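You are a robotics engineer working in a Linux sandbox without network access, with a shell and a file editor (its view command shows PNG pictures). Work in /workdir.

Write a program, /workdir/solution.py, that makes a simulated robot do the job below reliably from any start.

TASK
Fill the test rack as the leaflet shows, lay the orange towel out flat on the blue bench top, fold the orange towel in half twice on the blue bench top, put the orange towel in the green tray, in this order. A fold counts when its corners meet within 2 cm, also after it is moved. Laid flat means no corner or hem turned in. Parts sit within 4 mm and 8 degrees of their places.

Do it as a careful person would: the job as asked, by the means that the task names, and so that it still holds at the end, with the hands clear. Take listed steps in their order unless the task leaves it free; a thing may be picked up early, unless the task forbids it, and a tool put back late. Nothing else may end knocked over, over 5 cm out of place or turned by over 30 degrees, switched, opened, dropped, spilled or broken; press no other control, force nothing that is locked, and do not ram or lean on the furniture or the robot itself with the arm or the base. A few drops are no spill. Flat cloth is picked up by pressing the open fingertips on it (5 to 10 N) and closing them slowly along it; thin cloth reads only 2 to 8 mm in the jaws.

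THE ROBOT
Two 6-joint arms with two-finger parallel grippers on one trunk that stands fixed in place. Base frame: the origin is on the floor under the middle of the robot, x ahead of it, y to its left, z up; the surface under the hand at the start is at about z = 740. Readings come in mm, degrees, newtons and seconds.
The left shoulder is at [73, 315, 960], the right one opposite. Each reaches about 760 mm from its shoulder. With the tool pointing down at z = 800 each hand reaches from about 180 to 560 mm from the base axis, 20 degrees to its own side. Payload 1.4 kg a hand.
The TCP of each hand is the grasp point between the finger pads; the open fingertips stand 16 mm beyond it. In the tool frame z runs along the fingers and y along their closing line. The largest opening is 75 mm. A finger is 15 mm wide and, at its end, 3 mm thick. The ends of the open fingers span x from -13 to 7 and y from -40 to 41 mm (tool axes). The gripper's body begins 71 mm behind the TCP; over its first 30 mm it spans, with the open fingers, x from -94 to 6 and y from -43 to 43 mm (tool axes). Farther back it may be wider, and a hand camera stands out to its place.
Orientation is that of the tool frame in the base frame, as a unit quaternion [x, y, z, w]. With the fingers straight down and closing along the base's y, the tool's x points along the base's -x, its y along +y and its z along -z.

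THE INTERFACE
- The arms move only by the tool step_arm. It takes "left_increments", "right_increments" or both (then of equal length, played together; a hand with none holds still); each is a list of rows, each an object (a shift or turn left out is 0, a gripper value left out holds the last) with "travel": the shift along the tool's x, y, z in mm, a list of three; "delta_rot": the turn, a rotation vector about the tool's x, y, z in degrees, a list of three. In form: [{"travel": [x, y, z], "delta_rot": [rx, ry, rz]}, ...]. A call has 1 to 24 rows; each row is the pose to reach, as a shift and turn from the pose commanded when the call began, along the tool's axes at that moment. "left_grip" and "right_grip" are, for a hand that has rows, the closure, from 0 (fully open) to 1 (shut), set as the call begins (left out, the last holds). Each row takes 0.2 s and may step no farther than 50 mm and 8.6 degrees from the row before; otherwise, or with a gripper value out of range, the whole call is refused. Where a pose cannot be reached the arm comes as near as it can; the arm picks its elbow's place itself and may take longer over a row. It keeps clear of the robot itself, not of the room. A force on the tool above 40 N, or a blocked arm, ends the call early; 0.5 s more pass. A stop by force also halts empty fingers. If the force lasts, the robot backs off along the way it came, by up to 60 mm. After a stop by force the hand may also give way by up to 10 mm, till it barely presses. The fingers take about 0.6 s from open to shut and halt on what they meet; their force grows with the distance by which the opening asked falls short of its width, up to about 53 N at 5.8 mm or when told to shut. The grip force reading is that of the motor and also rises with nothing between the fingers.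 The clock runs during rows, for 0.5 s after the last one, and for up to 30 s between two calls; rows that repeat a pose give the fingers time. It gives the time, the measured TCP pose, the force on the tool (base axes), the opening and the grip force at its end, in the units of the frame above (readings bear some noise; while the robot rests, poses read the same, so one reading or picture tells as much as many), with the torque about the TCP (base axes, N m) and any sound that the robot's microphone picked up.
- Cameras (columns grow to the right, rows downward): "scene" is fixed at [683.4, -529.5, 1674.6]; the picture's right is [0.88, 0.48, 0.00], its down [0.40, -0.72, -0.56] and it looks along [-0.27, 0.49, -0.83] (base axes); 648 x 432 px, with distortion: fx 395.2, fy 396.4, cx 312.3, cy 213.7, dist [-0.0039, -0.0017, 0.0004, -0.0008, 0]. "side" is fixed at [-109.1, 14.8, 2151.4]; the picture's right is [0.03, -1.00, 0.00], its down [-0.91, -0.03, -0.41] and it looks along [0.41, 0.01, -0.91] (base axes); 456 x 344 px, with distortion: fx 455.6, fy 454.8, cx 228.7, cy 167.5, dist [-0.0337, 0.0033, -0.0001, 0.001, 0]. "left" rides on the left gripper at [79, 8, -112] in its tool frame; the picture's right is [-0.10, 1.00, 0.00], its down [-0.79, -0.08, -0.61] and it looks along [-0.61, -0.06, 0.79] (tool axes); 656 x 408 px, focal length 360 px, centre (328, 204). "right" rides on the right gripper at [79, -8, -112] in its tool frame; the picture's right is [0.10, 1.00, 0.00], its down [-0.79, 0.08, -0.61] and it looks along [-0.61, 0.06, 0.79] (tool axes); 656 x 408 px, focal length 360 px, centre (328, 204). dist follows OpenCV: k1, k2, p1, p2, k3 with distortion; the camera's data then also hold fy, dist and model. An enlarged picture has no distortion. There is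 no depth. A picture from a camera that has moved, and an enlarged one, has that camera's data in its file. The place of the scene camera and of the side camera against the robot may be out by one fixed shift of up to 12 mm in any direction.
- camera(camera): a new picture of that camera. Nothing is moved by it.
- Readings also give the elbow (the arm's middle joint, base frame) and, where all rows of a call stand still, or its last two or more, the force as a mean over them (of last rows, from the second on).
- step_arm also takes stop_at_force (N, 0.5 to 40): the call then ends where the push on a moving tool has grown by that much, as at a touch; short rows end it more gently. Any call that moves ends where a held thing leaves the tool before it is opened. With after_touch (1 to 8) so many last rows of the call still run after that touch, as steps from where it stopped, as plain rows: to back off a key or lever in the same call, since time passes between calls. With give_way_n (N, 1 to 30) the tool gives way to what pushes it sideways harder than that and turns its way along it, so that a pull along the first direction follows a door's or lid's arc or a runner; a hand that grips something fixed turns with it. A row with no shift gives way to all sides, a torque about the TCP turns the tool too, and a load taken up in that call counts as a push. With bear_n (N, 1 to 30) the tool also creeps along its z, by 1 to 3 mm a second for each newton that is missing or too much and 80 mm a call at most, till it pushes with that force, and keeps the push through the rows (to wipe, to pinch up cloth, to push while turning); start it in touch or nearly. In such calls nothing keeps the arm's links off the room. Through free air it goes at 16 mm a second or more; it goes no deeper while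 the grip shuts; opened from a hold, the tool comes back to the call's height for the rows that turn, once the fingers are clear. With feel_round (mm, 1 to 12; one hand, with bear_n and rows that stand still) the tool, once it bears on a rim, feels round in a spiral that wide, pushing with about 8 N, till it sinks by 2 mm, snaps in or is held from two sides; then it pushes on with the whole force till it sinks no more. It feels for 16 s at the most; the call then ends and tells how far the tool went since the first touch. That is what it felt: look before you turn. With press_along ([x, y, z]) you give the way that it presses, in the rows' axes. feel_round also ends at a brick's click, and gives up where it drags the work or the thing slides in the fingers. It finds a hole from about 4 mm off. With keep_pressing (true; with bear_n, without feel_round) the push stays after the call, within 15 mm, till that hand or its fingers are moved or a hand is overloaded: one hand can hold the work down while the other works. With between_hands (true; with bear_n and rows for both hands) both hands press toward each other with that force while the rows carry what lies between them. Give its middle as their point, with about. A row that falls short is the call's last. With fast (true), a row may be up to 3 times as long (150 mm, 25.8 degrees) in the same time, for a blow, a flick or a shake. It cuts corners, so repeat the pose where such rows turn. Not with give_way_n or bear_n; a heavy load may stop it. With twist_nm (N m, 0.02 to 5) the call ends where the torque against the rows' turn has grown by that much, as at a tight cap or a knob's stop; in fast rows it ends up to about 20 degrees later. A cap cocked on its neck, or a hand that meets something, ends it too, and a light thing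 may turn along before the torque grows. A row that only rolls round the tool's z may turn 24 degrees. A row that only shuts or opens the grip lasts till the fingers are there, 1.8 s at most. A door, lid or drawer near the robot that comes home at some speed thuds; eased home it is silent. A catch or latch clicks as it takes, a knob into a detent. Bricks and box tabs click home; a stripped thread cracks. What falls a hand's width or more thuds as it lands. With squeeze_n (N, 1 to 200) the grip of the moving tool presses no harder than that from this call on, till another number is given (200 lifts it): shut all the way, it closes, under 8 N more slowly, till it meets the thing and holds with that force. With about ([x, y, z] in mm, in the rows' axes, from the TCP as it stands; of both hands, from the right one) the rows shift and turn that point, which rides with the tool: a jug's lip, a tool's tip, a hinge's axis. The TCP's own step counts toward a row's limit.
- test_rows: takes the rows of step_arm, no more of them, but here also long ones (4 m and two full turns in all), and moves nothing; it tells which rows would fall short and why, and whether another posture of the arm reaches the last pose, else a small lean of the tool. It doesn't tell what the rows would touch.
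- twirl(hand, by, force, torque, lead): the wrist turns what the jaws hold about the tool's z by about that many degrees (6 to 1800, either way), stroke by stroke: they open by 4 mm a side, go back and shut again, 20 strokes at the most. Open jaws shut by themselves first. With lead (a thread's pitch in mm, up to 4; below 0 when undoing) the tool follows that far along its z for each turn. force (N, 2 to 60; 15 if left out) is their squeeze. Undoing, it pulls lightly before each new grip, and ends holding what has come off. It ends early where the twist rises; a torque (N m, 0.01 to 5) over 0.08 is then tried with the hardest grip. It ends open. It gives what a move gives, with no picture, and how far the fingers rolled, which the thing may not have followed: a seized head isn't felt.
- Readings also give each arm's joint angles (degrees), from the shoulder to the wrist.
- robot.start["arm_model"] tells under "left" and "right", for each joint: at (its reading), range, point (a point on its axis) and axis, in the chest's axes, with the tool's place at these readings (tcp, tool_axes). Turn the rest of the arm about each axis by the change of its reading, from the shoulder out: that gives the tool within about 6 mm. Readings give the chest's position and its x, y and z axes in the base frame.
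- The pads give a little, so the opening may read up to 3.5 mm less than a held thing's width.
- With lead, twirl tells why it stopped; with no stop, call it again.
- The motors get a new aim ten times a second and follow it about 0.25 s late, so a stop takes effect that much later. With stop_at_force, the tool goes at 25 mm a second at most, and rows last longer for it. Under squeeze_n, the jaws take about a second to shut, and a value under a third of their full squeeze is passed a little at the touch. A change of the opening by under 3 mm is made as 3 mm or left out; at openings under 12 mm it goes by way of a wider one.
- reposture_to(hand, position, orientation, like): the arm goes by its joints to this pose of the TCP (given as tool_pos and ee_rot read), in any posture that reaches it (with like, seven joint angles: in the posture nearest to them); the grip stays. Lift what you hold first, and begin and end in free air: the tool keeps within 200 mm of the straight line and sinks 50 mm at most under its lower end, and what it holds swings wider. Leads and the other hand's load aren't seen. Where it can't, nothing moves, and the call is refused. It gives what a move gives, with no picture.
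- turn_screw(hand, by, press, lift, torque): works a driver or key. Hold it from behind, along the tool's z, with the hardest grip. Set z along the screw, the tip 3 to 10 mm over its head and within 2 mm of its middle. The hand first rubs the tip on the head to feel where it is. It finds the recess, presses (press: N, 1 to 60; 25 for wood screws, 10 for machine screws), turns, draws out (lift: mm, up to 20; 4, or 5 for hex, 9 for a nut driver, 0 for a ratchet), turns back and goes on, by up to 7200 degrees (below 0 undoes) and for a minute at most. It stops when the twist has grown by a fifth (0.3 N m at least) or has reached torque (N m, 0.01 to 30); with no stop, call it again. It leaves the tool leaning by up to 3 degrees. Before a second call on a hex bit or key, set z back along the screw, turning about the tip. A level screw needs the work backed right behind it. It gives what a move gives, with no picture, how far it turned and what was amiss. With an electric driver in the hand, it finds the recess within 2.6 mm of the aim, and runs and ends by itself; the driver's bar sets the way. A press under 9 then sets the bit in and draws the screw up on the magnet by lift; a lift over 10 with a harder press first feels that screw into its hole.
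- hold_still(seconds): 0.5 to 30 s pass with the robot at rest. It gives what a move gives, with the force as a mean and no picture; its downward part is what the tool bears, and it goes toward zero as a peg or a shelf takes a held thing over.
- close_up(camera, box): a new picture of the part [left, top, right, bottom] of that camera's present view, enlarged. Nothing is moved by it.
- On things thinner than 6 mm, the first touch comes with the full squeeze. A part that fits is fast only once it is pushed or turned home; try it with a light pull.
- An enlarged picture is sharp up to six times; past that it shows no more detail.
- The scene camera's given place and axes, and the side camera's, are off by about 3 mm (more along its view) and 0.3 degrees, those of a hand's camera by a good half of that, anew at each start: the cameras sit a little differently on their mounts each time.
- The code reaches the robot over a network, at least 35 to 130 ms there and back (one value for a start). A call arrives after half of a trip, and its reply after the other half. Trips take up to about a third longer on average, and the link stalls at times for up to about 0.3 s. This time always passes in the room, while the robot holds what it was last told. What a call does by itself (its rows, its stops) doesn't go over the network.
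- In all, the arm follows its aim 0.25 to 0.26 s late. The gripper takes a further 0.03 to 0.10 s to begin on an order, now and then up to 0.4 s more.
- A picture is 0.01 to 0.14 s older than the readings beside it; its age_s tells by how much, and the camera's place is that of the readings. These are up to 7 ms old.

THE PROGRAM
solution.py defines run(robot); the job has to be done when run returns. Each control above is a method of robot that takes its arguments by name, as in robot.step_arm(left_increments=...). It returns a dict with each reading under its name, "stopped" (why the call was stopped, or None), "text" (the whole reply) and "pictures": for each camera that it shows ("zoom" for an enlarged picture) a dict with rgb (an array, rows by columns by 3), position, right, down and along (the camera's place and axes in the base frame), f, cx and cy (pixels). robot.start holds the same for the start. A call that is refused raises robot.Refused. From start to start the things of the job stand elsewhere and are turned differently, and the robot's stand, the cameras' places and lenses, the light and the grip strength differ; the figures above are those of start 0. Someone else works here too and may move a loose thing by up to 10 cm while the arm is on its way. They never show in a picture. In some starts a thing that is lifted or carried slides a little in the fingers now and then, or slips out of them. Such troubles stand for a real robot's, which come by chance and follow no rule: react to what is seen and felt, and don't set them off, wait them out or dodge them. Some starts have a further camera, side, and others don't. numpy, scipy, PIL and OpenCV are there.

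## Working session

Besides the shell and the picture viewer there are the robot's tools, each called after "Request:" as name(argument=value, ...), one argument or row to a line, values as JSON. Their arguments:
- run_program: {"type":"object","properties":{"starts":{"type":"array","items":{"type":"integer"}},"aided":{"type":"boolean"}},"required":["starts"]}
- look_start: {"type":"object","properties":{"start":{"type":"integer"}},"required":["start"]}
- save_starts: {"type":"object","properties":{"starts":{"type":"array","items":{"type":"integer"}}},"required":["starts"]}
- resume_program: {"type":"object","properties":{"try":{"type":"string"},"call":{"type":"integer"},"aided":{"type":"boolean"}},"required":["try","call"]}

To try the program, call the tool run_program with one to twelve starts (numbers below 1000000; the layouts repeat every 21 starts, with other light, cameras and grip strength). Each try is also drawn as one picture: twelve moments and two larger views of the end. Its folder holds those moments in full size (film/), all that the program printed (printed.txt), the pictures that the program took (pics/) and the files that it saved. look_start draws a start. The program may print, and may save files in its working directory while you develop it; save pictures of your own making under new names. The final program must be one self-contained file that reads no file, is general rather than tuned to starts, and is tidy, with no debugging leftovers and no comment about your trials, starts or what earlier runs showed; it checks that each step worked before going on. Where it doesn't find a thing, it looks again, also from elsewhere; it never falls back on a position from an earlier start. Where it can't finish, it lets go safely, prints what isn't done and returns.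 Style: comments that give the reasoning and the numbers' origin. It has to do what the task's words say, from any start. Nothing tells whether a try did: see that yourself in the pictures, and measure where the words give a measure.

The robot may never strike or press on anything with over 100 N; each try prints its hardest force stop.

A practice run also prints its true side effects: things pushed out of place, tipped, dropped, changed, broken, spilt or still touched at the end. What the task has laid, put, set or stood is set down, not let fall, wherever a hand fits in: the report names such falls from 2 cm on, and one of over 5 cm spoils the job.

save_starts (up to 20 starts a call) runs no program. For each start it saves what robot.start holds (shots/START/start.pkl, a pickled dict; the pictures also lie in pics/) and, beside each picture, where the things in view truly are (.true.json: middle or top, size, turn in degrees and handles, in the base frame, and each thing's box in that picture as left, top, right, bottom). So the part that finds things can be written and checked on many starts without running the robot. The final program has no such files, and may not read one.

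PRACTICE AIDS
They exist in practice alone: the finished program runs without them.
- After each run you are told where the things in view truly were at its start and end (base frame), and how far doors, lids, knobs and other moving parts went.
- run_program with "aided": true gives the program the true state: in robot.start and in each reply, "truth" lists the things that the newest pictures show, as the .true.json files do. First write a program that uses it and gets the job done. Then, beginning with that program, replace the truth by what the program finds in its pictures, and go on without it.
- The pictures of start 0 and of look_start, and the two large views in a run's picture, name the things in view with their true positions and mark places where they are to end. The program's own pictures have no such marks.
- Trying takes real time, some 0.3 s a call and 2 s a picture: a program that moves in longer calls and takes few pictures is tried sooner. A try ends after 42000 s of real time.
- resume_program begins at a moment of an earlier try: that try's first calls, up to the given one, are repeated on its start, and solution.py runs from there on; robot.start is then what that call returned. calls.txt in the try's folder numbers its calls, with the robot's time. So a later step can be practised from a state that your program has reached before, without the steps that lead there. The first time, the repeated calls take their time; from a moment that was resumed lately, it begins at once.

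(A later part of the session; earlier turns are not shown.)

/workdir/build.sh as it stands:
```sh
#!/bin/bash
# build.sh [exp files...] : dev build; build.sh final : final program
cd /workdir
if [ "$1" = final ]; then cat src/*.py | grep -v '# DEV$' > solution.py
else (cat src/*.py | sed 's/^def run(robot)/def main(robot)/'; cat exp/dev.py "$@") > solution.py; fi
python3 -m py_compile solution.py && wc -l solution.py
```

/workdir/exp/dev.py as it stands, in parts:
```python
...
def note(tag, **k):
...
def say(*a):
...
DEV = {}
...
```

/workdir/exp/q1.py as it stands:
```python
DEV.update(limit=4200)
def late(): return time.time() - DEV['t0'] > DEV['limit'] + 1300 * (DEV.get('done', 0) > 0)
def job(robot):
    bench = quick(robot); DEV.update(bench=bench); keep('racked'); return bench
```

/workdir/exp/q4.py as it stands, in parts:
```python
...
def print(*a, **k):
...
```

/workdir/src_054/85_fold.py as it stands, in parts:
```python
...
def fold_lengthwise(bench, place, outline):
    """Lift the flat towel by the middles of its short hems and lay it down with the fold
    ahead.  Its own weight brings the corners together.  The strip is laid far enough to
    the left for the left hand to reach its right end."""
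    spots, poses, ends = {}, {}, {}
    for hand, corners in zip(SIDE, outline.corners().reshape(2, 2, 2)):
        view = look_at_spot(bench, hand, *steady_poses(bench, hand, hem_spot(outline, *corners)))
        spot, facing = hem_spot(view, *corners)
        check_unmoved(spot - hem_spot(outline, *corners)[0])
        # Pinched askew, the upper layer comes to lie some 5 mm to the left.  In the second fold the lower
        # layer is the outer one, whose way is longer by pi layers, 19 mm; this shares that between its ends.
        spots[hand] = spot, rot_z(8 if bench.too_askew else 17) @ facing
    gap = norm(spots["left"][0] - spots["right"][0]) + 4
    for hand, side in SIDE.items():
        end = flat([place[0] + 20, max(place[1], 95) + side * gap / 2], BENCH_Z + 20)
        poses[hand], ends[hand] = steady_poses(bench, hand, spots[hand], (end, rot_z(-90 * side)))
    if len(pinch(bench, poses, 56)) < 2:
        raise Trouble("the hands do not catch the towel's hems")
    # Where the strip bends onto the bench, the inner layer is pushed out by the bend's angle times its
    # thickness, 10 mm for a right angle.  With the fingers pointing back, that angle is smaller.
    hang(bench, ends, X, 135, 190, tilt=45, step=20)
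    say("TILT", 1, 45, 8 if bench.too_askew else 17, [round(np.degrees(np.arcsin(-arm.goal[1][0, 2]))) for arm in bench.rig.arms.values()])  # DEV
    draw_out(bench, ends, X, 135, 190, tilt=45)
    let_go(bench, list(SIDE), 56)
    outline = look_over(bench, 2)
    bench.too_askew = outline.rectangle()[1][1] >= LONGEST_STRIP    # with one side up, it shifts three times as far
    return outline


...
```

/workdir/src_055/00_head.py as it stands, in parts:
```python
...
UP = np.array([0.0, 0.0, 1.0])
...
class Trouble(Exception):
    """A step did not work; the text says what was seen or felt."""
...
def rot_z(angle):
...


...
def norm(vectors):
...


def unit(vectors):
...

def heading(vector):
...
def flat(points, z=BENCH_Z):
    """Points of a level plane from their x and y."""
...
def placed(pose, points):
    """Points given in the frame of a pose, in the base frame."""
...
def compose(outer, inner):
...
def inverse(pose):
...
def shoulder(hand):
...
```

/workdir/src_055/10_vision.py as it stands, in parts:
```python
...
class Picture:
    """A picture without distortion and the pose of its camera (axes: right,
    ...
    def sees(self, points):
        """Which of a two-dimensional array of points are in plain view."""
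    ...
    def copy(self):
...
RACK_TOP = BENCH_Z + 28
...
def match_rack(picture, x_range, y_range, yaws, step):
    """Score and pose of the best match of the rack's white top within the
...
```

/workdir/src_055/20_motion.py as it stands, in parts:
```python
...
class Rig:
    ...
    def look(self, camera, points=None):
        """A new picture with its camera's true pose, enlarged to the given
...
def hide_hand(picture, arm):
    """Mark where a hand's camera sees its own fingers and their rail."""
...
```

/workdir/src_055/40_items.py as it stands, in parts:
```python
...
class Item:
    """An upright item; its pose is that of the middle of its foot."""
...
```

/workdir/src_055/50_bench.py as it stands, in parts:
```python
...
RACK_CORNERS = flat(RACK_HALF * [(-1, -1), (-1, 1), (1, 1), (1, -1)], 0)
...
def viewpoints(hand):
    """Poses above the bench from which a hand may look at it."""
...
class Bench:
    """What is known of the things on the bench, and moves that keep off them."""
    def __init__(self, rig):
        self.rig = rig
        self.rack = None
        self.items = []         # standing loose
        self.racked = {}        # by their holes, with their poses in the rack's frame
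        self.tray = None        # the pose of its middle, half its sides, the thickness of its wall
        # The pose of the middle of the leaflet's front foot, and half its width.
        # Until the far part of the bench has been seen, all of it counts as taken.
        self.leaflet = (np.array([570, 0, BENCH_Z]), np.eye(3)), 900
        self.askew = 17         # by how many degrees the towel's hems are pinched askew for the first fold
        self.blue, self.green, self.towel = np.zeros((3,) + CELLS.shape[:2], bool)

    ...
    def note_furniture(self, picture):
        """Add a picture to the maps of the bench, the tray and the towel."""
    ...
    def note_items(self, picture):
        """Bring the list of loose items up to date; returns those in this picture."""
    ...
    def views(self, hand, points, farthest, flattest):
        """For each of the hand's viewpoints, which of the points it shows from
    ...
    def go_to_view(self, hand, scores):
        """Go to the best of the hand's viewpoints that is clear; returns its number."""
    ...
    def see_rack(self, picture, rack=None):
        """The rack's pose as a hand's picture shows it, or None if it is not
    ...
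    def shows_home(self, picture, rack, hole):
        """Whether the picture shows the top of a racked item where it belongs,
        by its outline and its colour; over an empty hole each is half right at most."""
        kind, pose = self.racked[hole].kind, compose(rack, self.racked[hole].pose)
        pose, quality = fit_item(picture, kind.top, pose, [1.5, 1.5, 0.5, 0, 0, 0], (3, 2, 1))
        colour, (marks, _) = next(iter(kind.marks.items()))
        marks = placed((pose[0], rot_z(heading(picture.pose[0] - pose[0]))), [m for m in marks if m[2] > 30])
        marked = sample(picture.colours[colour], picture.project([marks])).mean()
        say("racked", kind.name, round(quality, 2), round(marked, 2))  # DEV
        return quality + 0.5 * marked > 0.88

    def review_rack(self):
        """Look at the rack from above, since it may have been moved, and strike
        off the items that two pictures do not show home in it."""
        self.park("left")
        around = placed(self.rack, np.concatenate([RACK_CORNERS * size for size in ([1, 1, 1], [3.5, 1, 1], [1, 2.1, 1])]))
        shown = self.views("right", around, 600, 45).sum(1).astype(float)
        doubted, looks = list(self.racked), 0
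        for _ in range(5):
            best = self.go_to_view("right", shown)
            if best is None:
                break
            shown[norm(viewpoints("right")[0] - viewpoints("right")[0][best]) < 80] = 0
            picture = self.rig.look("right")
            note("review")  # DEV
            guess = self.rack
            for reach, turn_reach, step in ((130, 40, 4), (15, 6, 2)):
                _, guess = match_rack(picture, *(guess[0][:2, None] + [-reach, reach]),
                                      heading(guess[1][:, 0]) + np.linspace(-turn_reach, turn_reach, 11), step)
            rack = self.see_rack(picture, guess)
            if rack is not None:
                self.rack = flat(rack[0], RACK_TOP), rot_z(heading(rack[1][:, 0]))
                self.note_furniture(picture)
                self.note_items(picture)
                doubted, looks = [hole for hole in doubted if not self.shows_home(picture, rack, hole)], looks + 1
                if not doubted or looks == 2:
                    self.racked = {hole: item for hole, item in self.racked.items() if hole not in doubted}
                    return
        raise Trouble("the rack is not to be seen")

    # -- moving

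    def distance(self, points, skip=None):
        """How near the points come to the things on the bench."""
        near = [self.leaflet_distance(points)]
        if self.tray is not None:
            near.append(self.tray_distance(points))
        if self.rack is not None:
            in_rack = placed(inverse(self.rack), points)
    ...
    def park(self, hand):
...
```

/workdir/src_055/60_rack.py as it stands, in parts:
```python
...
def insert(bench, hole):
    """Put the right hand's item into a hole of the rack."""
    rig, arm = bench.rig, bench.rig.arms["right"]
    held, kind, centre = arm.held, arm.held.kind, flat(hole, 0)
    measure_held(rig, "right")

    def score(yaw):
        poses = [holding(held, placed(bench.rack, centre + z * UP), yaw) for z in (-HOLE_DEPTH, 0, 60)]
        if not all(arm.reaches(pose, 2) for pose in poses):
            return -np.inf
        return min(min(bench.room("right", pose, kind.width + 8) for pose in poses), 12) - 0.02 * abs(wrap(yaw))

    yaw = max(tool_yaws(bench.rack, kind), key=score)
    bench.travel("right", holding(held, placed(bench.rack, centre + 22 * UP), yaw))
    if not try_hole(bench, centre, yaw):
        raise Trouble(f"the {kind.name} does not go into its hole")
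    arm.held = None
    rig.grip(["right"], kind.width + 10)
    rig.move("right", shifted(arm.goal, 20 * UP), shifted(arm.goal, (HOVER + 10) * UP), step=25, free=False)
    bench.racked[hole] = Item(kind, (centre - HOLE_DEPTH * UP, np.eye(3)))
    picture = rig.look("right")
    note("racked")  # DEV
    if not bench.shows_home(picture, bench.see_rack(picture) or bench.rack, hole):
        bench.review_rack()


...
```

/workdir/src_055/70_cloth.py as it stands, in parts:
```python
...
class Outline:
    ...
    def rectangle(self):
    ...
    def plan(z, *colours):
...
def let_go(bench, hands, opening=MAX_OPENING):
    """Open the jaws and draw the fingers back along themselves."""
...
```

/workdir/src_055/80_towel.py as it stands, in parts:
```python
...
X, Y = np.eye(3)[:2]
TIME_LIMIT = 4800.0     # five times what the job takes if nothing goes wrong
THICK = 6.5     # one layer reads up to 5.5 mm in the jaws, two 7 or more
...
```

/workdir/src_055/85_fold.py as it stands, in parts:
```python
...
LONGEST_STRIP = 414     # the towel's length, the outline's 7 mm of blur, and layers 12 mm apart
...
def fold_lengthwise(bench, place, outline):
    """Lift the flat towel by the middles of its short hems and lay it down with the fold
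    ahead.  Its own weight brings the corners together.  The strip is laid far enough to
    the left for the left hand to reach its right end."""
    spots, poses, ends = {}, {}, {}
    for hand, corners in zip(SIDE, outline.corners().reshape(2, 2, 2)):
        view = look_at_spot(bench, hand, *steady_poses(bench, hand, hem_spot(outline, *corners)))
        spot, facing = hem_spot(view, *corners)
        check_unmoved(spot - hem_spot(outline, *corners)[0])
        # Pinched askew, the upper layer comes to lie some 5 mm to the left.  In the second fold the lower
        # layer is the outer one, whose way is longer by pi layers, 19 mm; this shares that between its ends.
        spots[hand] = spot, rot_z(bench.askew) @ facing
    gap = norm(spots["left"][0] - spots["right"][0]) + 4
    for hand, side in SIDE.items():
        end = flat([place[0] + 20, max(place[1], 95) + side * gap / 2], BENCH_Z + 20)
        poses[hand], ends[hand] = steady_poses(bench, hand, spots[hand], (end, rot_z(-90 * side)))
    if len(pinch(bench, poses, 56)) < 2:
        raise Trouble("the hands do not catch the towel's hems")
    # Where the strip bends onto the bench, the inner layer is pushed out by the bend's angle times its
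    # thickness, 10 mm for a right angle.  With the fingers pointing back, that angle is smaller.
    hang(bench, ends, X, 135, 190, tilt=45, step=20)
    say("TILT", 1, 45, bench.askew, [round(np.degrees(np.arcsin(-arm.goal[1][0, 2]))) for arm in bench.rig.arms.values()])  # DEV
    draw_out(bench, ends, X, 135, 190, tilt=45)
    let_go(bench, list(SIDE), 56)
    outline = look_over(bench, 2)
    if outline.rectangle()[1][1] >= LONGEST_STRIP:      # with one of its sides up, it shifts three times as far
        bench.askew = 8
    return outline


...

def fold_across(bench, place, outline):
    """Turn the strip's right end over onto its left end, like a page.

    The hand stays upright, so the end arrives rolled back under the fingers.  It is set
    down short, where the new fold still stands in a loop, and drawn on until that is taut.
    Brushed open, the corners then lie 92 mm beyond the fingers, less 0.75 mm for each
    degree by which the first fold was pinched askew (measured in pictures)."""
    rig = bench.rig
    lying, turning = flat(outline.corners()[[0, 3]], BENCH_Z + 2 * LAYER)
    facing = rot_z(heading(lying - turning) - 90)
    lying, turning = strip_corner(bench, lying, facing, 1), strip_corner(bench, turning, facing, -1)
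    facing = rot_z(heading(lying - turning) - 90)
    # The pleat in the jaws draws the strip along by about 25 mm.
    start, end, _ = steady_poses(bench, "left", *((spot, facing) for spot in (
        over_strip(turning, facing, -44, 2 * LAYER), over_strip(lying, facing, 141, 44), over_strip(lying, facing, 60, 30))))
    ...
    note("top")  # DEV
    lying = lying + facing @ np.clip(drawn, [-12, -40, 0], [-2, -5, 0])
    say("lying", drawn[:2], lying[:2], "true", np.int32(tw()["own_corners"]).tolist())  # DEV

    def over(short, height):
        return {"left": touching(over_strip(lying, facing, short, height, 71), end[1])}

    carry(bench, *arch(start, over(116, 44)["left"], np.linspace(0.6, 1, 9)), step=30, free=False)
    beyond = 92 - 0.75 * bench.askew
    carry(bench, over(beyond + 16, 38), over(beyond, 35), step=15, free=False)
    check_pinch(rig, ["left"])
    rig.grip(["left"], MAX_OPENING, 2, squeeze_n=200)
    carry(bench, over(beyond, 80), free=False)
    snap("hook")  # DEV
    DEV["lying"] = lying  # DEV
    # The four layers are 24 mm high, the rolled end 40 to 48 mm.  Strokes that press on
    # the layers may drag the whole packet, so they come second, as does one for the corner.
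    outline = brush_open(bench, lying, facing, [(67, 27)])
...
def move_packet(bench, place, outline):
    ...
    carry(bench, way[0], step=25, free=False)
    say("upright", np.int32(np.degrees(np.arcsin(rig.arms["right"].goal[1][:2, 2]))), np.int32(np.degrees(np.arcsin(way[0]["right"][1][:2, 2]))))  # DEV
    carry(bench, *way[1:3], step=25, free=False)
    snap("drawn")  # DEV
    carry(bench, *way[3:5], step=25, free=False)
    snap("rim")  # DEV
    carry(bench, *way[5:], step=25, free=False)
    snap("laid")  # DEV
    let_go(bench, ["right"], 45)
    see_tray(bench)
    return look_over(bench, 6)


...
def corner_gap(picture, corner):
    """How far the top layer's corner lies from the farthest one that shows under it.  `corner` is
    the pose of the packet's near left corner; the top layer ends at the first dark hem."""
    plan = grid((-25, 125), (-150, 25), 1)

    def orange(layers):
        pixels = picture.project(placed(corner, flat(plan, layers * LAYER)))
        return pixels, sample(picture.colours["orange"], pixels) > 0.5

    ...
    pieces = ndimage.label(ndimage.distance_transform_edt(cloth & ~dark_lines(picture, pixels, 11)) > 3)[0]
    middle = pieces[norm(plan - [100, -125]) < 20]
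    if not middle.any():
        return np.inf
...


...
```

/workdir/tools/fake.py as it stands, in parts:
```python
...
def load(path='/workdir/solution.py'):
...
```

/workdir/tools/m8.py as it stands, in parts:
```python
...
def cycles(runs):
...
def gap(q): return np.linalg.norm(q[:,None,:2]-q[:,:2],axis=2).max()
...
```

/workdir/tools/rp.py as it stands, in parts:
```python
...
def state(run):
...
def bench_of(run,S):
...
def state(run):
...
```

```bash
cd /workdir; ./build.sh exp/t6.py exp/q1.py >/dev/null; cat tools/m8.py | head -40; cat > tools/z7.py <<'E'
from rp import *
from m8 import cycles,gap
import itertools,ast
from scipy import ndimage
for run,Cs in itertools.groupby(list(cycles(sys.argv[1:])),key=lambda C:C['run']):
    S,L,rig,P,pic,_=state(run); lines=open(f'/workdir/runs/{run}/say.txt').read().splitlines()
    for C in Cs:
        if 'fold2' not in C or not C['seen']: continue
        l=[l for l in lines if '] lying ' in l and int(l[1:].split()[0])<C['nfold2']][-1]
        a=re.findall(r'\[([^\[\]]*)\]',l); drawn,ly=[np.array(x.split(),float) for x in a[1:3]]; tr=np.array(ast.literal_eval(l.split('true ')[1]))
        p=[p for p in P if p['n']>C['nfold2'] and p['tag']=='steep' and p['note']['lean']==-8][0]; q=pic(p); corner=p['note']['corner']
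        g=S.corner_gap(q,corner); top=S.DEV['top']; T=S.placed(S.inverse(corner),C['fold2']); ly=S.placed(S.inverse(corner),S.flat(ly))
        tr=S.placed(S.inverse(corner),tr); b1=tr[np.argsort(S.norm(tr[:,:2]-T[0,:2]))[:2]]; b1=b1[b1[:,2].argmin()]
        print(C['id'],C['var'],'drawn',np.int32(drawn),'seen B2-ly',np.int32((top-ly[:2]).round()),'true B2-B1',np.int32((T[3]-T[0])[:2].round()),'ly err',np.int32((ly-T[0])[:2].round()),'B1 moved',np.int32((T[0]-b1)[:2].round()),'top err',np.int32((top-T[3,:2]).round()),'gap',round(g),round(gap(T)),flush=True)
E
cd tools; time timeout 560 python3 z7.py 054 2>&1 | tail -30
```

```text
# one line per fold cycle, with the variant; x mirrored so that + is inward; corners B1 T1 T2 B2
import re,glob,ast,sys,numpy as np
def arr(s): return np.array(ast.literal_eval(s),float)
def vec(s): return np.array(s.split(),float)
def cycles(runs):
  for d in sorted(sum((glob.glob(f'/workdir/runs/{r}_start*') for r in runs),[])):
    L=open(d+'/say.txt').read().splitlines(); C=None; var=None
    for l in L+['STEP laying']:
        if 'STEP laying' in l or 'STEP the first' in l:
            if C: yield C
            C=None
        m=re.search(r'TILT (\S+) (\S+) (\S+) (.*)',l)
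        if m: var=(int(m[1]),m[2],m[3],m[4])
        m=re.search(r'\[(\d+) .*snap (\S+) (\[\[.*\]\])',l)
        if m:
            c=arr(m[3])
            if m[2]=='flat': flat=c
            if m[2]=='hang': hang=c
            if m[2]=='fold1':
                A=var[0]; far=A*(flat[:,0]-flat[:,0].mean())>0; left=flat[:,1]>flat[:,1].mean()
                try: o=[int(np.where(a&b)[0][0]) for a,b in((far,left),(~far,left),(~far,~left),(far,~left))]
                except IndexError: continue
                C=dict(id=f'{d[-3:]}:{m[1]}',run=d.split('/')[-1],face='AB'[(o[0]+(A<0))%2],o=o,var=var,M=np.array([A,1,1]),strip=c[o],hang=hang[o],corner=[],w=[],brushed=0,trouble='',seen=[])
            elif C: C[m[2]]=c[o]; C['n'+m[2]]=int(m[1])
        if not C: continue
        m=re.search(r'RECT (\S+) \[.*?\] (-?\d+) \[(.*?)\]',l)
        if m: C['size'+m[1]]=vec(m[3])
        m=re.search(r'corner \[(.*?)\] \[(.*?)\] true (\[\[.*?\]\])',l)
        if m: C['corner'].append((vec(m[2]),arr(m[3])[o]))
        m=re.search(r'lying \[(.*?)\] \[(.*?)\] true (\[\[.*?\]\])',l)
        if m: C['drawn']=vec(m[1]); C['lying']=vec(m[2]); C['top']=arr(m[3])[o]
        m=re.search(r"closed \[\('left', (\S+),",l)
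        if m and 'fold2' not in C: C['w'].append(float(m[1]))
        m=re.search(r'GAP \S+ \S+ \S+ (\S+)',l)
        if m: C['seen'].append(float(m[1]))
        C['brushed']+='brushed' in l
        if 'TROUBLE' in l: C['trouble']+=l.split('TROUBLE')[1][:45]
def gap(q): return np.linalg.norm(q[:,None,:2]-q[:,:2],axis=2).max()
I=lambda v:np.int32(np.round(v)).tolist()
if __name__=='__main__':
197:881 (1, '45', '8', '[21, 28]') drawn [  8 -16] seen B2-ly [ 2 -6] true B2-B1 [-6  0] ly err [-13   9] B1 moved [0 1] top err [-6  2] gap 17 19
199:296 (1, '45', '17', '[29, 37]') drawn [  5 -21] seen B2-ly [ 6 -6] true B2-B1 [ 0 -8] ly err [-6 -1] B1 moved [0 6] top err [-1  0] gap 12 13
200:510 (1, '45', '8', '[25, 33]') drawn [  4 -18] seen B2-ly [ -4 -10] true B2-B1 [-8 -7] ly err [-8  6] B1 moved [0 6] top err [-5  3] gap 18 19
200:932 (1, '45', '17', '[25, 33]') drawn [  2 -15] seen B2-ly [ 1 -3] true B2-B1 [-9  1] ly err [-13   5] B1 moved [1 5] top err [-4  1] gap 13 16
201:201 (1, '45', '17', '[19, 29]') drawn [  1 -20] seen B2-ly [ 7 -8] true B2-B1 [-3 -2] ly err [-12   5] B1 moved [-1  5] top err [-2 -2] gap 14 15
201:579 (1, '45', '8', '[19, 29]') drawn [  8 -10] seen B2-ly [4 3] true B2-B1 [ -1 -13] ly err [-10 -13] B1 moved [-19  -2] top err [-4  3] gap 37 40
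202:203 (1, '45', '17', '[33, 40]') drawn [  0 -23] seen B2-ly [ 6 -7] true B2-B1 [ 2 -2] ly err [-5  5] B1 moved [0 2] top err [-2  0] gap 15 14
202:657 (1, '45', '8', '[33, 38]') drawn [  3 -22] seen B2-ly [-4 -7] true B2-B1 [0 5] ly err [ 1 12] B1 moved [-1  0] top err [-3  0] gap 14 20
203:197 (1, '45', '17', '[23, 36]') drawn [  0 -24] seen B2-ly [ 0 -9] true B2-B1 [ -5 -10] ly err [-7  0] B1 moved [1 4] top err [-2  0] gap 16 17
203:600 (1, '45', '17', '[23, 36]') drawn [  2 -30] seen B2-ly [-1 -8] true B2-B1 [-2 -5] ly err [-1  5] B1 moved [1 7] top err [-1  2] gap 15 17
203:842 (1, '45', '17', '[23, 36]') drawn [  6 -18] seen B2-ly [ 4 -8] true B2-B1 [ 3 -6] ly err [0 4] B1 moved [0 8] top err [1 1] gap 16 16
204:433 (1, '45', '17', '[27, 32]') drawn [  0 -21] seen B2-ly [ 0 -6] true B2-B1 [-3 -6] ly err [-7  0] B1 moved [1 8] top err [-4  0] gap 12 12
204:794 (1, '45', '17', '[27, 32]') drawn [  4 -14] seen B2-ly [  6 -23] true B2-B1 [ 2 -7] ly err [-5 16] B1 moved [0 0] top err [-2  0] gap 20 20
205:373 (1, '45', '17', '[25, 34]') drawn [  0 -22] seen B2-ly [ 6 -5] true B2-B1 [ 0 -9] ly err [-7 -3] B1 moved [1 8] top err [-2  1] gap 15 16
205:628 (1, '45', '17', '[25, 34]') drawn [  2 -19] seen B2-ly [ 8 -5] true B2-B1 [ -6 -10] ly err [-13  -4] B1 moved [ 1 11] top err [0 1] gap 15 15
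205:890 (1, '45', '17', '[25, 34]') drawn [  4 -22] seen B2-ly [ 5 -9] true B2-B1 [-33  -9] ly err [-40   1] B1 moved [1 7] top err [-2  1] gap 20 35
206:695 (1, '45', '17', '[19, 31]') drawn [  5 -16] seen B2-ly [ -1 -19] true B2-B1 [-1 -5] ly err [-3 13] B1 moved [0 0] top err [-4 -1] gap 18 18
207:201 (1, '45', '17', '[27, 32]') drawn [  1 -26] seen B2-ly [  6 -11] true B2-B1 [-4 -9] ly err [-11   3] B1 moved [0 6] top err [-1  0] gap 16 17
208:431 (1, '45', '8', '[23, 25]') drawn [  8 -16] seen B2-ly [ 0 -3] true B2-B1 [-11   4] ly err [-13   8] B1 moved [0 0] top err [-2  1] gap 14 21
208:743 (1, '45', '8', '[23, 25]') drawn [ 13 -19] seen B2-ly [ 1 -5] true B2-B1 [-3  0] ly err [-8  6] B1 moved [0 7] top err [-4  0] gap 15 16
209:201 (1, '45', '17', '[23, 31]') drawn [  1 -19] seen B2-ly [ 0 -7] true B2-B1 [-5 -6] ly err [-13   2] B1 moved [1 7] top err [-8  1] gap 12 14
209:438 (1, '45', '17', '[23, 31]') drawn [  1 -15] seen B2-ly [ -8 -13] true B2-B1 [-24 -18] ly err [-20  -6] B1 moved [0 7] top err [-4 -1] gap 22 30
209:741 (1, '45', '17', '[23, 31]') drawn [  4 -20] seen B2-ly [ 2 -7] true B2-B1 [-8 -6] ly err [-16   1] B1 moved [1 5] top err [-6  1] gap 15 16
209:1023 (1, '45', '17', '[23, 31]') drawn [  2 -24] seen B2-ly [ 0 -6] true B2-B1 [-9 -8] ly err [-14  -2] B1 moved [0 6] top err [-5  0] gap 14 15
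real	0m14.054s
user	0m8.737s
sys	0m1.273s
```

```bash
cd /workdir; python3 - <<'E'
def sub(f, a, b):
    s = open(f).read(); assert s.count(a) == 1, (f, a, s.count(a)); open(f, 'w').write(s.replace(a, b))
C, T, F, B, R = 'src/70_cloth.py', 'src/80_towel.py', 'src/85_fold.py', 'src/50_bench.py', 'src/60_rack.py'
sub(T, "TIME_LIMIT = 4800.0     # five times what the job takes if nothing goes wrong", "TIME_LIMIT = 7200.0     # eight times what the job takes if nothing goes wrong")
sub(B, "        self.askew = 17         # by how many degrees the towel's hems are pinched askew for the first fold\n",
"""        self.askew = 0          # by how many degrees the towel's hems were pinched askew for the first fold
        self.too_askew = False  # whether its layers then slid too far
        self.moved = False      # whether the folded towel has been in the tray before
""")
sub(B, "        self.racked = {}        # by their holes, with their poses in the rack's frame\n",
"""        self.put_in = {}        # by their holes, with their poses in the rack's frame
        self.racked = {}        # those of them that are taken to be there
""")
sub(F, '''    spots, poses, ends = {}, {}, {}
''', '''    spots, poses, ends = {}, {}, {}
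    bench.askew = 8 if bench.too_askew else 17
''')
sub(F, '''    if outline.rectangle()[1][1] >= LONGEST_STRIP:      # with one of its sides up, it shifts three times as far
        bench.askew = 8
''', '''    bench.too_askew = outline.rectangle()[1][1] >= LONGEST_STRIP    # with one side up, it shifts three times as far
''')
sub(F, '''    Brushed open, the corners then lie 92 mm beyond the fingers, less 0.75 mm for each
    degree by which the first fold was pinched askew (measured in pictures)."""''', '''    Then it is brushed open."""''')
sub(F, "    beyond = 92 - 0.75 * bench.askew\n", "    beyond = landing(bench)\n")
sub(F, '''def fold_across(bench, place, outline):''', '''def landing(bench):
    """How far short of the lying end the turned end is let go.  Its corners come to lie 79 mm
    beyond the fingers, or 83 if the first fold was pinched less askew (measured in pictures).
    The farther the right hand has to lean out to the tray, the more the upper half slides
    back on the way there, so it gets a lead; and more of it after it has slid too far."""
    reach = norm(bench.tray[0][0][:2] - shoulder("right")[:2])
    return np.interp(bench.askew, (8, 17), (83, 79)) - np.interp(reach, (400, 510), (0, 4)) - 3 * bench.moved


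def fold_across(bench, place, outline):''')
sub(F, '''    let_go(bench, ["right"], 45)
''', '''    let_go(bench, ["right"], 45)
    bench.moved = True
''')
sub(F, "middle = pieces[norm(plan - [100, -125]) < 20]", "middle = pieces[(plan[..., 0] > 60) & (plan[..., 1] < -80)]")
s = open(B).read(); i = s.index('    def review_rack(self):'); j = s.index('    # -- moving')
s = s[:i] + '''    def review_rack(self):
        """Look at the rack from above, since it may have been moved, and see which of the items that
        were put in are there.  One is missing if two pictures with a clear view of it don't show it home."""
        def tops(rack, holes):
            return placed(rack, np.reshape([self.put_in[hole].place + self.put_in[hole].kind.height * UP + 10 * unit(corner)
                                            for hole in holes for corner in RACK_CORNERS], (-1, 3)))

        self.park("left")
        around = placed(self.rack, np.concatenate([RACK_CORNERS * size for size in ([1, 1, 1], [3.5, 1, 1], [1, 2.1, 1])]))
        fresh, doubts, found = np.ones(len(viewpoints("right")[0])), dict.fromkeys(self.put_in, 0), False
        for _ in range(7):
            best = self.go_to_view("right", fresh * self.views("right", np.concatenate([around, tops(self.rack, doubts)]), 600, 45).sum(1))
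            if best is None:
                break
            fresh[norm(viewpoints("right")[0] - viewpoints("right")[0][best]) < 80] = 0
            picture = self.rig.look("right")
            note("review")  # DEV
            guess = self.rack
            for reach, turn_reach, step in ((130, 40, 4), (15, 6, 2)):
                _, guess = match_rack(picture, *(guess[0][:2, None] + [-reach, reach]),
                                      heading(guess[1][:, 0]) + np.linspace(-turn_reach, turn_reach, 11), step)
            rack = self.see_rack(picture, guess)
            if rack is not None:
                self.rack, found = (flat(rack[0], RACK_TOP), rot_z(heading(rack[1][:, 0]))), True
                self.note_furniture(picture)
                self.note_items(picture)
                doubts = {hole: count + picture.sees(tops(rack, [hole])[None]).all()
                          for hole, count in doubts.items() if not self.shows_home(picture, rack, hole)}
                say("doubts", doubts)  # DEV
                if min(doubts.values(), default=2) >= 2:
                    break
        if not found:
            raise Trouble("the rack is not to be seen")
        self.racked = {hole: item for hole, item in self.put_in.items()
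                       if hole not in doubts or hole in self.racked and doubts[hole] < 2}

''' + s[j:]
open(B, 'w').write(s)
sub(B, "kind, pose = self.racked[hole].kind, compose(rack, self.racked[hole].pose)", "kind, pose = self.put_in[hole].kind, compose(rack, self.put_in[hole].pose)")
sub(R, "    bench.racked[hole] = Item(", "    bench.racked[hole] = bench.put_in[hole] = Item(")
E
grep -n "racked" exp/*.py | grep -E "q1|t6|dev" | cut -c1-200; grep -n "def sees" -B1 -A8 src/10_vision.py; grep -n "class Item" -A14 src/40_items.py; grep -n "self.top\b" src/40_items.py; cat exp/q1.py | cut -c1-200
```

```text
exp/dev.py:67:    bench.racked = {hole: Item(kind, (flat(hole, -22), np.eye(3))) for kind, hole in STEPS}
exp/q1.py:4:    bench = quick(robot); DEV.update(bench=bench); keep('racked'); return bench
exp/t6.py:39:    while not late() and len(bench.racked) == len(STEPS):
40-
41:    def sees(self, points):
42-        """Which of a two-dimensional array of points are in plain view."""
43-        pixels = self.project(points)
44-        return self.shows(pixels) & (sample(self.hidden, pixels) == 0)
45-
46-    def pixel_size(self, point):
47-        return norm(point - self.pose[0]) / self.focal[0]
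48-
49-    def copy(self):
50:class Item:
51-    """An upright item; its pose is that of the middle of its foot."""
52-
53-    def __init__(self, kind, pose, camera=None):
54-        self.kind, self.pose, self.camera = kind, pose, camera
55-
56-    @property
57-    def place(self):
58-        return self.pose[0]
59-
60-    def distance(self, points):
61-        local = placed(inverse(self.pose), points)
62-        return np.min([column_distance(local, *column, self.kind.square) for column in self.kind.columns], 0)
63-
64-
DEV.update(limit=4200)
def late(): return time.time() - DEV['t0'] > DEV['limit'] + 1300 * (DEV.get('done', 0) > 0)
def job(robot):
    bench = quick(robot); DEV.update(bench=bench); keep('racked'); return bench
```

```bash
cd /workdir; sed -i 's/    bench.racked = {hole: Item(kind, (flat(hole, -22), np.eye(3))) for kind, hole in STEPS}/&; bench.put_in = dict(bench.racked)/' exp/dev.py; ./build.sh exp/t6.py exp/q1.py >/dev/null; cat > tools/z8.py <<'E'
from rp import *
import json
S,L,rig,P,pic,_=state('054_start197'); b=S.Bench(rig); old=bench_of('054_start197',S)
for k in('blue','green','towel','tray','leaflet'): setattr(b,k,getattr(old,k))
S.say=lambda *a:print('  ',*a); S.note=lambda *a,**k:None
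arm=rig.arms['right']; arm.width=75
def P_(n):
    f=f'/workdir/runs/055_start1020/pics/{n}_right'; j=json.load(open(f+'.json')); 
    d={k:(np.array(v) if isinstance(v,list) else v) for k,v in j.items()}; d['rgb']=cv2.imread(f+'.png')[...,::-1].copy(); d.setdefault('f',360); 
    p=S.Picture('right',d); S.hide_hand(p,arm); return p
for seq in ((293,295,291,289),(289,291,293,295)):
    it=iter(seq); b.rack=(np.array([395.,-280,S.RACK_TOP]),old.rack[1]); b.put_in={h:S.Item(k,(S.flat(h,-22),np.eye(3))) for k,h in S.STEPS}; b.racked=dict(b.put_in); b.items=[]
    b.park=lambda h:None; n=[0]
    def go(h,s):
        n[0]+=1; print('best',s.max(),(s==s.max()).sum()); return int(s.argmax()) if n[0]<=4 else None
    b.go_to_view=go; rig.look=lambda c:P_(next(it)); b.review_rack(); print(seq,len(b.racked))
b.put_in={}; b.racked={}; it=iter((289,291,293,295)); n=[0]; b.review_rack(); print(b.racked)
E
cd tools; python3 z8.py 2>&1 | cut -c1-150 | tail -70; python3 z7.py 054 | awk '{printf "%s/%s ",$(NF-1),$NF}'
```

```text
best 37.0 1
     rack 76 84 [ 3.1  8.9 -0.5]
   racked blue bottle 0.99 0.58
   racked green bottle 1.0 0.58
   racked red bottle 0.29 0.5
   racked vial 0.9 1.0
   racked vial 0.91 0.88
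   racked vial 0.97 0.85
   racked cup 0.7 0.07
   doubts {(22, -19): np.int64(0), (0, -68): np.int64(1)}
best 15.0 1
     rack 47 56 [-0.5  3.1 -1. ]
   racked red bottle 0.0 0.0
   racked cup 0.8 0.17
   doubts {(22, -19): np.int64(0)}
best 10.0 4
     rack 0 76 [-27.8 -46.3  13.2]
best 10.0 2
     rack 9 93 [-27.8 -55.   16. ]
best 10.0 1
(293, 295, 291, 289) 7
best 37.0 1
     rack 15 103 [-26.  -43.4  24.1]
best 35.0 1
     rack 0 68 [-21.8 -33.5   5.3]
best 34.0 2
     rack 76 84 [ 3.1  8.9 -0.5]
   racked blue bottle 0.99 0.58
   racked green bottle 1.0 0.58
   racked red bottle 0.29 0.5
   racked vial 0.9 1.0
   racked vial 0.91 0.88
   racked vial 0.97 0.85
   racked cup 0.7 0.07
   doubts {(22, -19): np.int64(0), (0, -68): np.int64(1)}
best 14.0 1
     rack 47 56 [-0.5  3.1 -1. ]
   racked red bottle 0.0 0.0
   racked cup 0.8 0.17
   doubts {(22, -19): np.int64(0)}
best 10.0 1
(289, 291, 293, 295) 7
best 9.0 1
     rack 38 266 [-30.9 -49.9   8.4]
best 7.0 5
     rack 30 288 [-25.4 -46.2  11. ]
best 7.0 3
     rack 152 280 [ 0.6 -3.2 -0.1]
   doubts {}
{}
17/19 12/13 18/19 13/16 14/15 37/40 15/14 14/20 16/17 15/17 16/16 12/12 20/20 15/16 15/15 20/35 18/18 16/17 14/21 15/16 12/14 22/30 15/16 14/15 
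```

```bash
cd /workdir; python3 - <<'E'
def sub(f, a, b):
    s = open(f).read(); assert s.count(a) == 1, (f, a, s.count(a)); open(f, 'w').write(s.replace(a, b))
sub('src/50_bench.py', "            rack = self.see_rack(picture, guess)\n", "            rack = self.see_rack(picture, guess) or self.see_rack(picture)     # the items in it may mislead the search\n")
import glob,re,collections,numpy as np
D=collections.defaultdict(list)
for f in sorted(glob.glob('runs/0[1-5]*/say.txt')):
    for m in re.finditer(r'racked (.*?) ([\d.]+) ([\d.]+)\n',open(f).read()): D[m[1]].append((float(m[2])+.5*float(m[3]),float(m[2]),float(m[3]),f[5:8]))
for k,v in D.items(): print(k,len(v),sorted({x[3] for x in v})[-3:],[(round(a,2),b,c) for a,b,c,_ in sorted(v)[:7]],np.median([x[0] for x in v]))
E
./build.sh exp/t6.py exp/q1.py >/dev/null; cd tools; python3 z8.py 2>&1 | cut -c1-150 | sed -n 14,42p; grep -n "CUP = " -A8 ../src/40_items.py | cut -c1-200; grep -n '"yellow"' ../src/*.py | cut -c1-200
```

```text
blue bottle 102 ['014', '015', '034'] [(1.25, 1.0, 0.5), (1.25, 1.0, 0.5), (1.25, 1.0, 0.5), (1.26, 0.93, 0.66), (1.26, 0.99, 0.54), (1.26, 1.0, 0.52), (1.27, 1.0, 0.53)] 1.415
green bottle 102 ['014', '015', '034'] [(1.18, 0.76, 0.83), (1.19, 0.82, 0.74), (1.22, 0.8, 0.83), (1.24, 0.83, 0.83), (1.25, 1.0, 0.5), (1.25, 0.84, 0.83), (1.25, 1.0, 0.51)] 1.4100000000000001
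red bottle 102 ['014', '015', '034'] [(1.18, 0.71, 0.94), (1.22, 0.8, 0.83), (1.23, 0.81, 0.83), (1.25, 0.84, 0.83), (1.26, 0.83, 0.86), (1.29, 0.79, 1.0), (1.29, 0.88, 0.83)] 1.42
vial 269 ['014', '015', '034'] [(0.17, 0.0, 0.33), (0.5, 0.0, 1.0), (0.5, 0.0, 1.0), (1.18, 0.68, 1.0), (1.22, 0.72, 1.0), (1.24, 0.74, 1.0), (1.24, 0.74, 1.0)] 1.4100000000000001
cup 71 ['014', '015', '034'] [(0.99, 0.49, 1.0), (1.01, 0.92, 0.17), (1.04, 0.66, 0.76), (1.05, 0.55, 1.0), (1.07, 0.57, 1.0), (1.07, 0.82, 0.5), (1.1, 0.6, 1.0)] 1.26
   racked cup 0.8 0.17
   doubts {(22, -19): np.int64(0)}
best 10.0 4
     rack 0 76 [-27.8 -46.3  13.2]
     rack 61 83 [ 2.7 -5.7  3.1]
   racked red bottle 1.0 1.0
   doubts {}
(293, 295, 291, 289) 7
best 37.0 1
     rack 15 103 [-26.  -43.4  24.1]
     rack 59 105 [-0.5  4.2  6.7]
   racked blue bottle 0.15 0.29
   racked green bottle 0.37 0.31
   racked red bottle 0.25 0.83
   racked vial 0.59 0.82
   racked vial 0.33 0.86
   racked vial 0.23 1.0
   racked cup 0.68 0.0
   doubts {(22, 69): np.int64(1), (22, 25): np.int64(1), (22, -19): np.int64(1), (-22, 25): np.int64(1), (-22, -19): np.int64(1), (0, -68): np.int64(1
best 31.0 1
     rack 0 70 [-23.4 -36.5   8.4]
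     rack 37 65 [-1.4  1.6  4.3]
   racked blue bottle 0.85 0.14
   racked green bottle 0.31 0.18
   racked red bottle 0.42 0.84
   racked vial 0.41 0.97
   racked vial 0.5 0.71
   racked cup 0.31 0.0
   doubts {(22, 25): np.int64(2), (22, -19): np.int64(1), (-22, -19): np.int64(2), (0, -68): np.int64(1)}
43:CUP = Kind("cup", [[(0, 16.5), (50, 16.9)]], {
44-    "yellow": ([(15, 0, 50), (-15, 0, 50), (0, 15, 50), (0, -15, 50), (-10, 10, 50), (-10, -10, 50),
45-                (17, 0, 25), (15, 0, 5)],
46-               [(0, 22, 50), (0, -22, 50), (-22, 0, 50), (-16, 16, 50), (-16, -16, 50), (24, 0, 0)])}, 0.85)
47-KINDS = [*BOTTLES.values(), VIAL, CUP]
48-
49-
50-class Item:
51-    """An upright item; its pose is that of the middle of its foot."""
../src/10_vision.py:86:                 "yellow": (blue < -0.7) & (red > 0) & (red < 0.39),
../src/40_items.py:44:    "yellow": ([(15, 0, 50), (-15, 0, 50), (0, 15, 50), (0, -15, 50), (-10, 10, 50), (-10, -10, 50),
```

```bash
cd /workdir; python3 - <<'E'
def sub(f, a, b):
    s = open(f).read(); assert s.count(a) == 1, (f, a, s.count(a)); open(f, 'w').write(s.replace(a, b))
sub('src/50_bench.py', "            rack = self.see_rack(picture, guess) or self.see_rack(picture)     # the items in it may mislead the search\n", "            rack = self.see_rack(picture, guess)\n")
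sub('src/50_bench.py', """            best = self.go_to_view("right", fresh * self.views("right", np.concatenate([around, tops(self.rack, doubts)]), 600, 45).sum(1))
""", """            shown = self.views("right", np.concatenate([around, tops(self.rack, doubts)]), 600, 45)
            best = self.go_to_view("right", fresh * shown.sum(1))
""")
E
./build.sh exp/t6.py exp/q1.py; (cd tools; timeout 500 python3 c12.py 13 2>&1 | tail -3 | cut -c1-200); cat > tools/z9.py <<'E'
from rp import *
S,L,rig,P,pic,_=state('054_start197'); b=S.Bench(rig); b.put_in={h:S.Item(k,(S.flat(h,-22),np.eye(3))) for k,h in S.STEPS}
for x,y in((395,-280),(395,-330),(245,-130),(295,-280),(345,-330),(345,-230)):
    rack=(np.array([x,y,S.RACK_TOP]),np.eye(3))
    around = S.placed(rack, np.concatenate([S.RACK_CORNERS * size for size in ([1, 1, 1], [3.5, 1, 1], [1, 2.1, 1])]))
    tops=S.placed(rack,np.reshape([i.place+i.kind.height*S.UP+10*S.unit(c) for i in b.put_in.values() for c in S.RACK_CORNERS],(-1,3)))
    v=b.views('right',np.concatenate([around,tops]),600,45); o=np.argsort(-v.sum(1))[:4]
    print(x,y,[(int(v[k,:4].sum()),int(v[k,4:12].sum()),int(v[k,12:].sum()),np.int32(S.viewpoints('right')[0][k]).tolist()) for k in o], 'old',v[:,:12].sum(1).max())
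E
cd tools; python3 z9.py; cd ..; ./build.sh final; grep -nE "DEV|say\(|note\(|snap\(" solution.py; awk 'length>135' solution.py | wc -l
```

```text
2757 solution.py
The folded towel's corners lie 10 mm apart.
Done after 377 s: putting the towel in the tray.
  DONE 377
395 -280 [(4, 5, 28, [359, -310, 960]), (3, 4, 28, [355, -247, 960]), (4, 3, 28, [273, -213, 1020]), (4, 2, 28, [338, -187, 960])] old 9
395 -330 [(4, 5, 28, [359, -310, 960]), (3, 4, 28, [359, -310, 960]), (4, 3, 28, [351, -372, 960]), (3, 3, 28, [289, -308, 1020])] old 9
245 -130 [(3, 4, 28, [219, -134, 960]), (3, 4, 28, [219, -134, 960]), (3, 5, 27, [181, -104, 960]), (4, 2, 28, [273, -213, 960])] old 8
295 -280 [(3, 4, 28, [286, -260, 960]), (4, 3, 27, [273, -213, 960]), (4, 2, 28, [283, -355, 960]), (2, 4, 28, [289, -308, 960])] old 7
345 -330 [(4, 5, 28, [289, -308, 960]), (3, 4, 28, [351, -372, 960]), (3, 3, 28, [286, -260, 960]), (3, 3, 28, [266, -400, 1020])] old 9
345 -230 [(4, 3, 28, [273, -213, 960]), (4, 3, 27, [286, -260, 960]), (3, 3, 28, [308, -132, 960]), (4, 3, 27, [283, -355, 960])] old 7
2545 solution.py
1
```

```bash
cd /workdir; cp -r src src_056; cp solution.py final_056.py
```

```text
(no output)
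```

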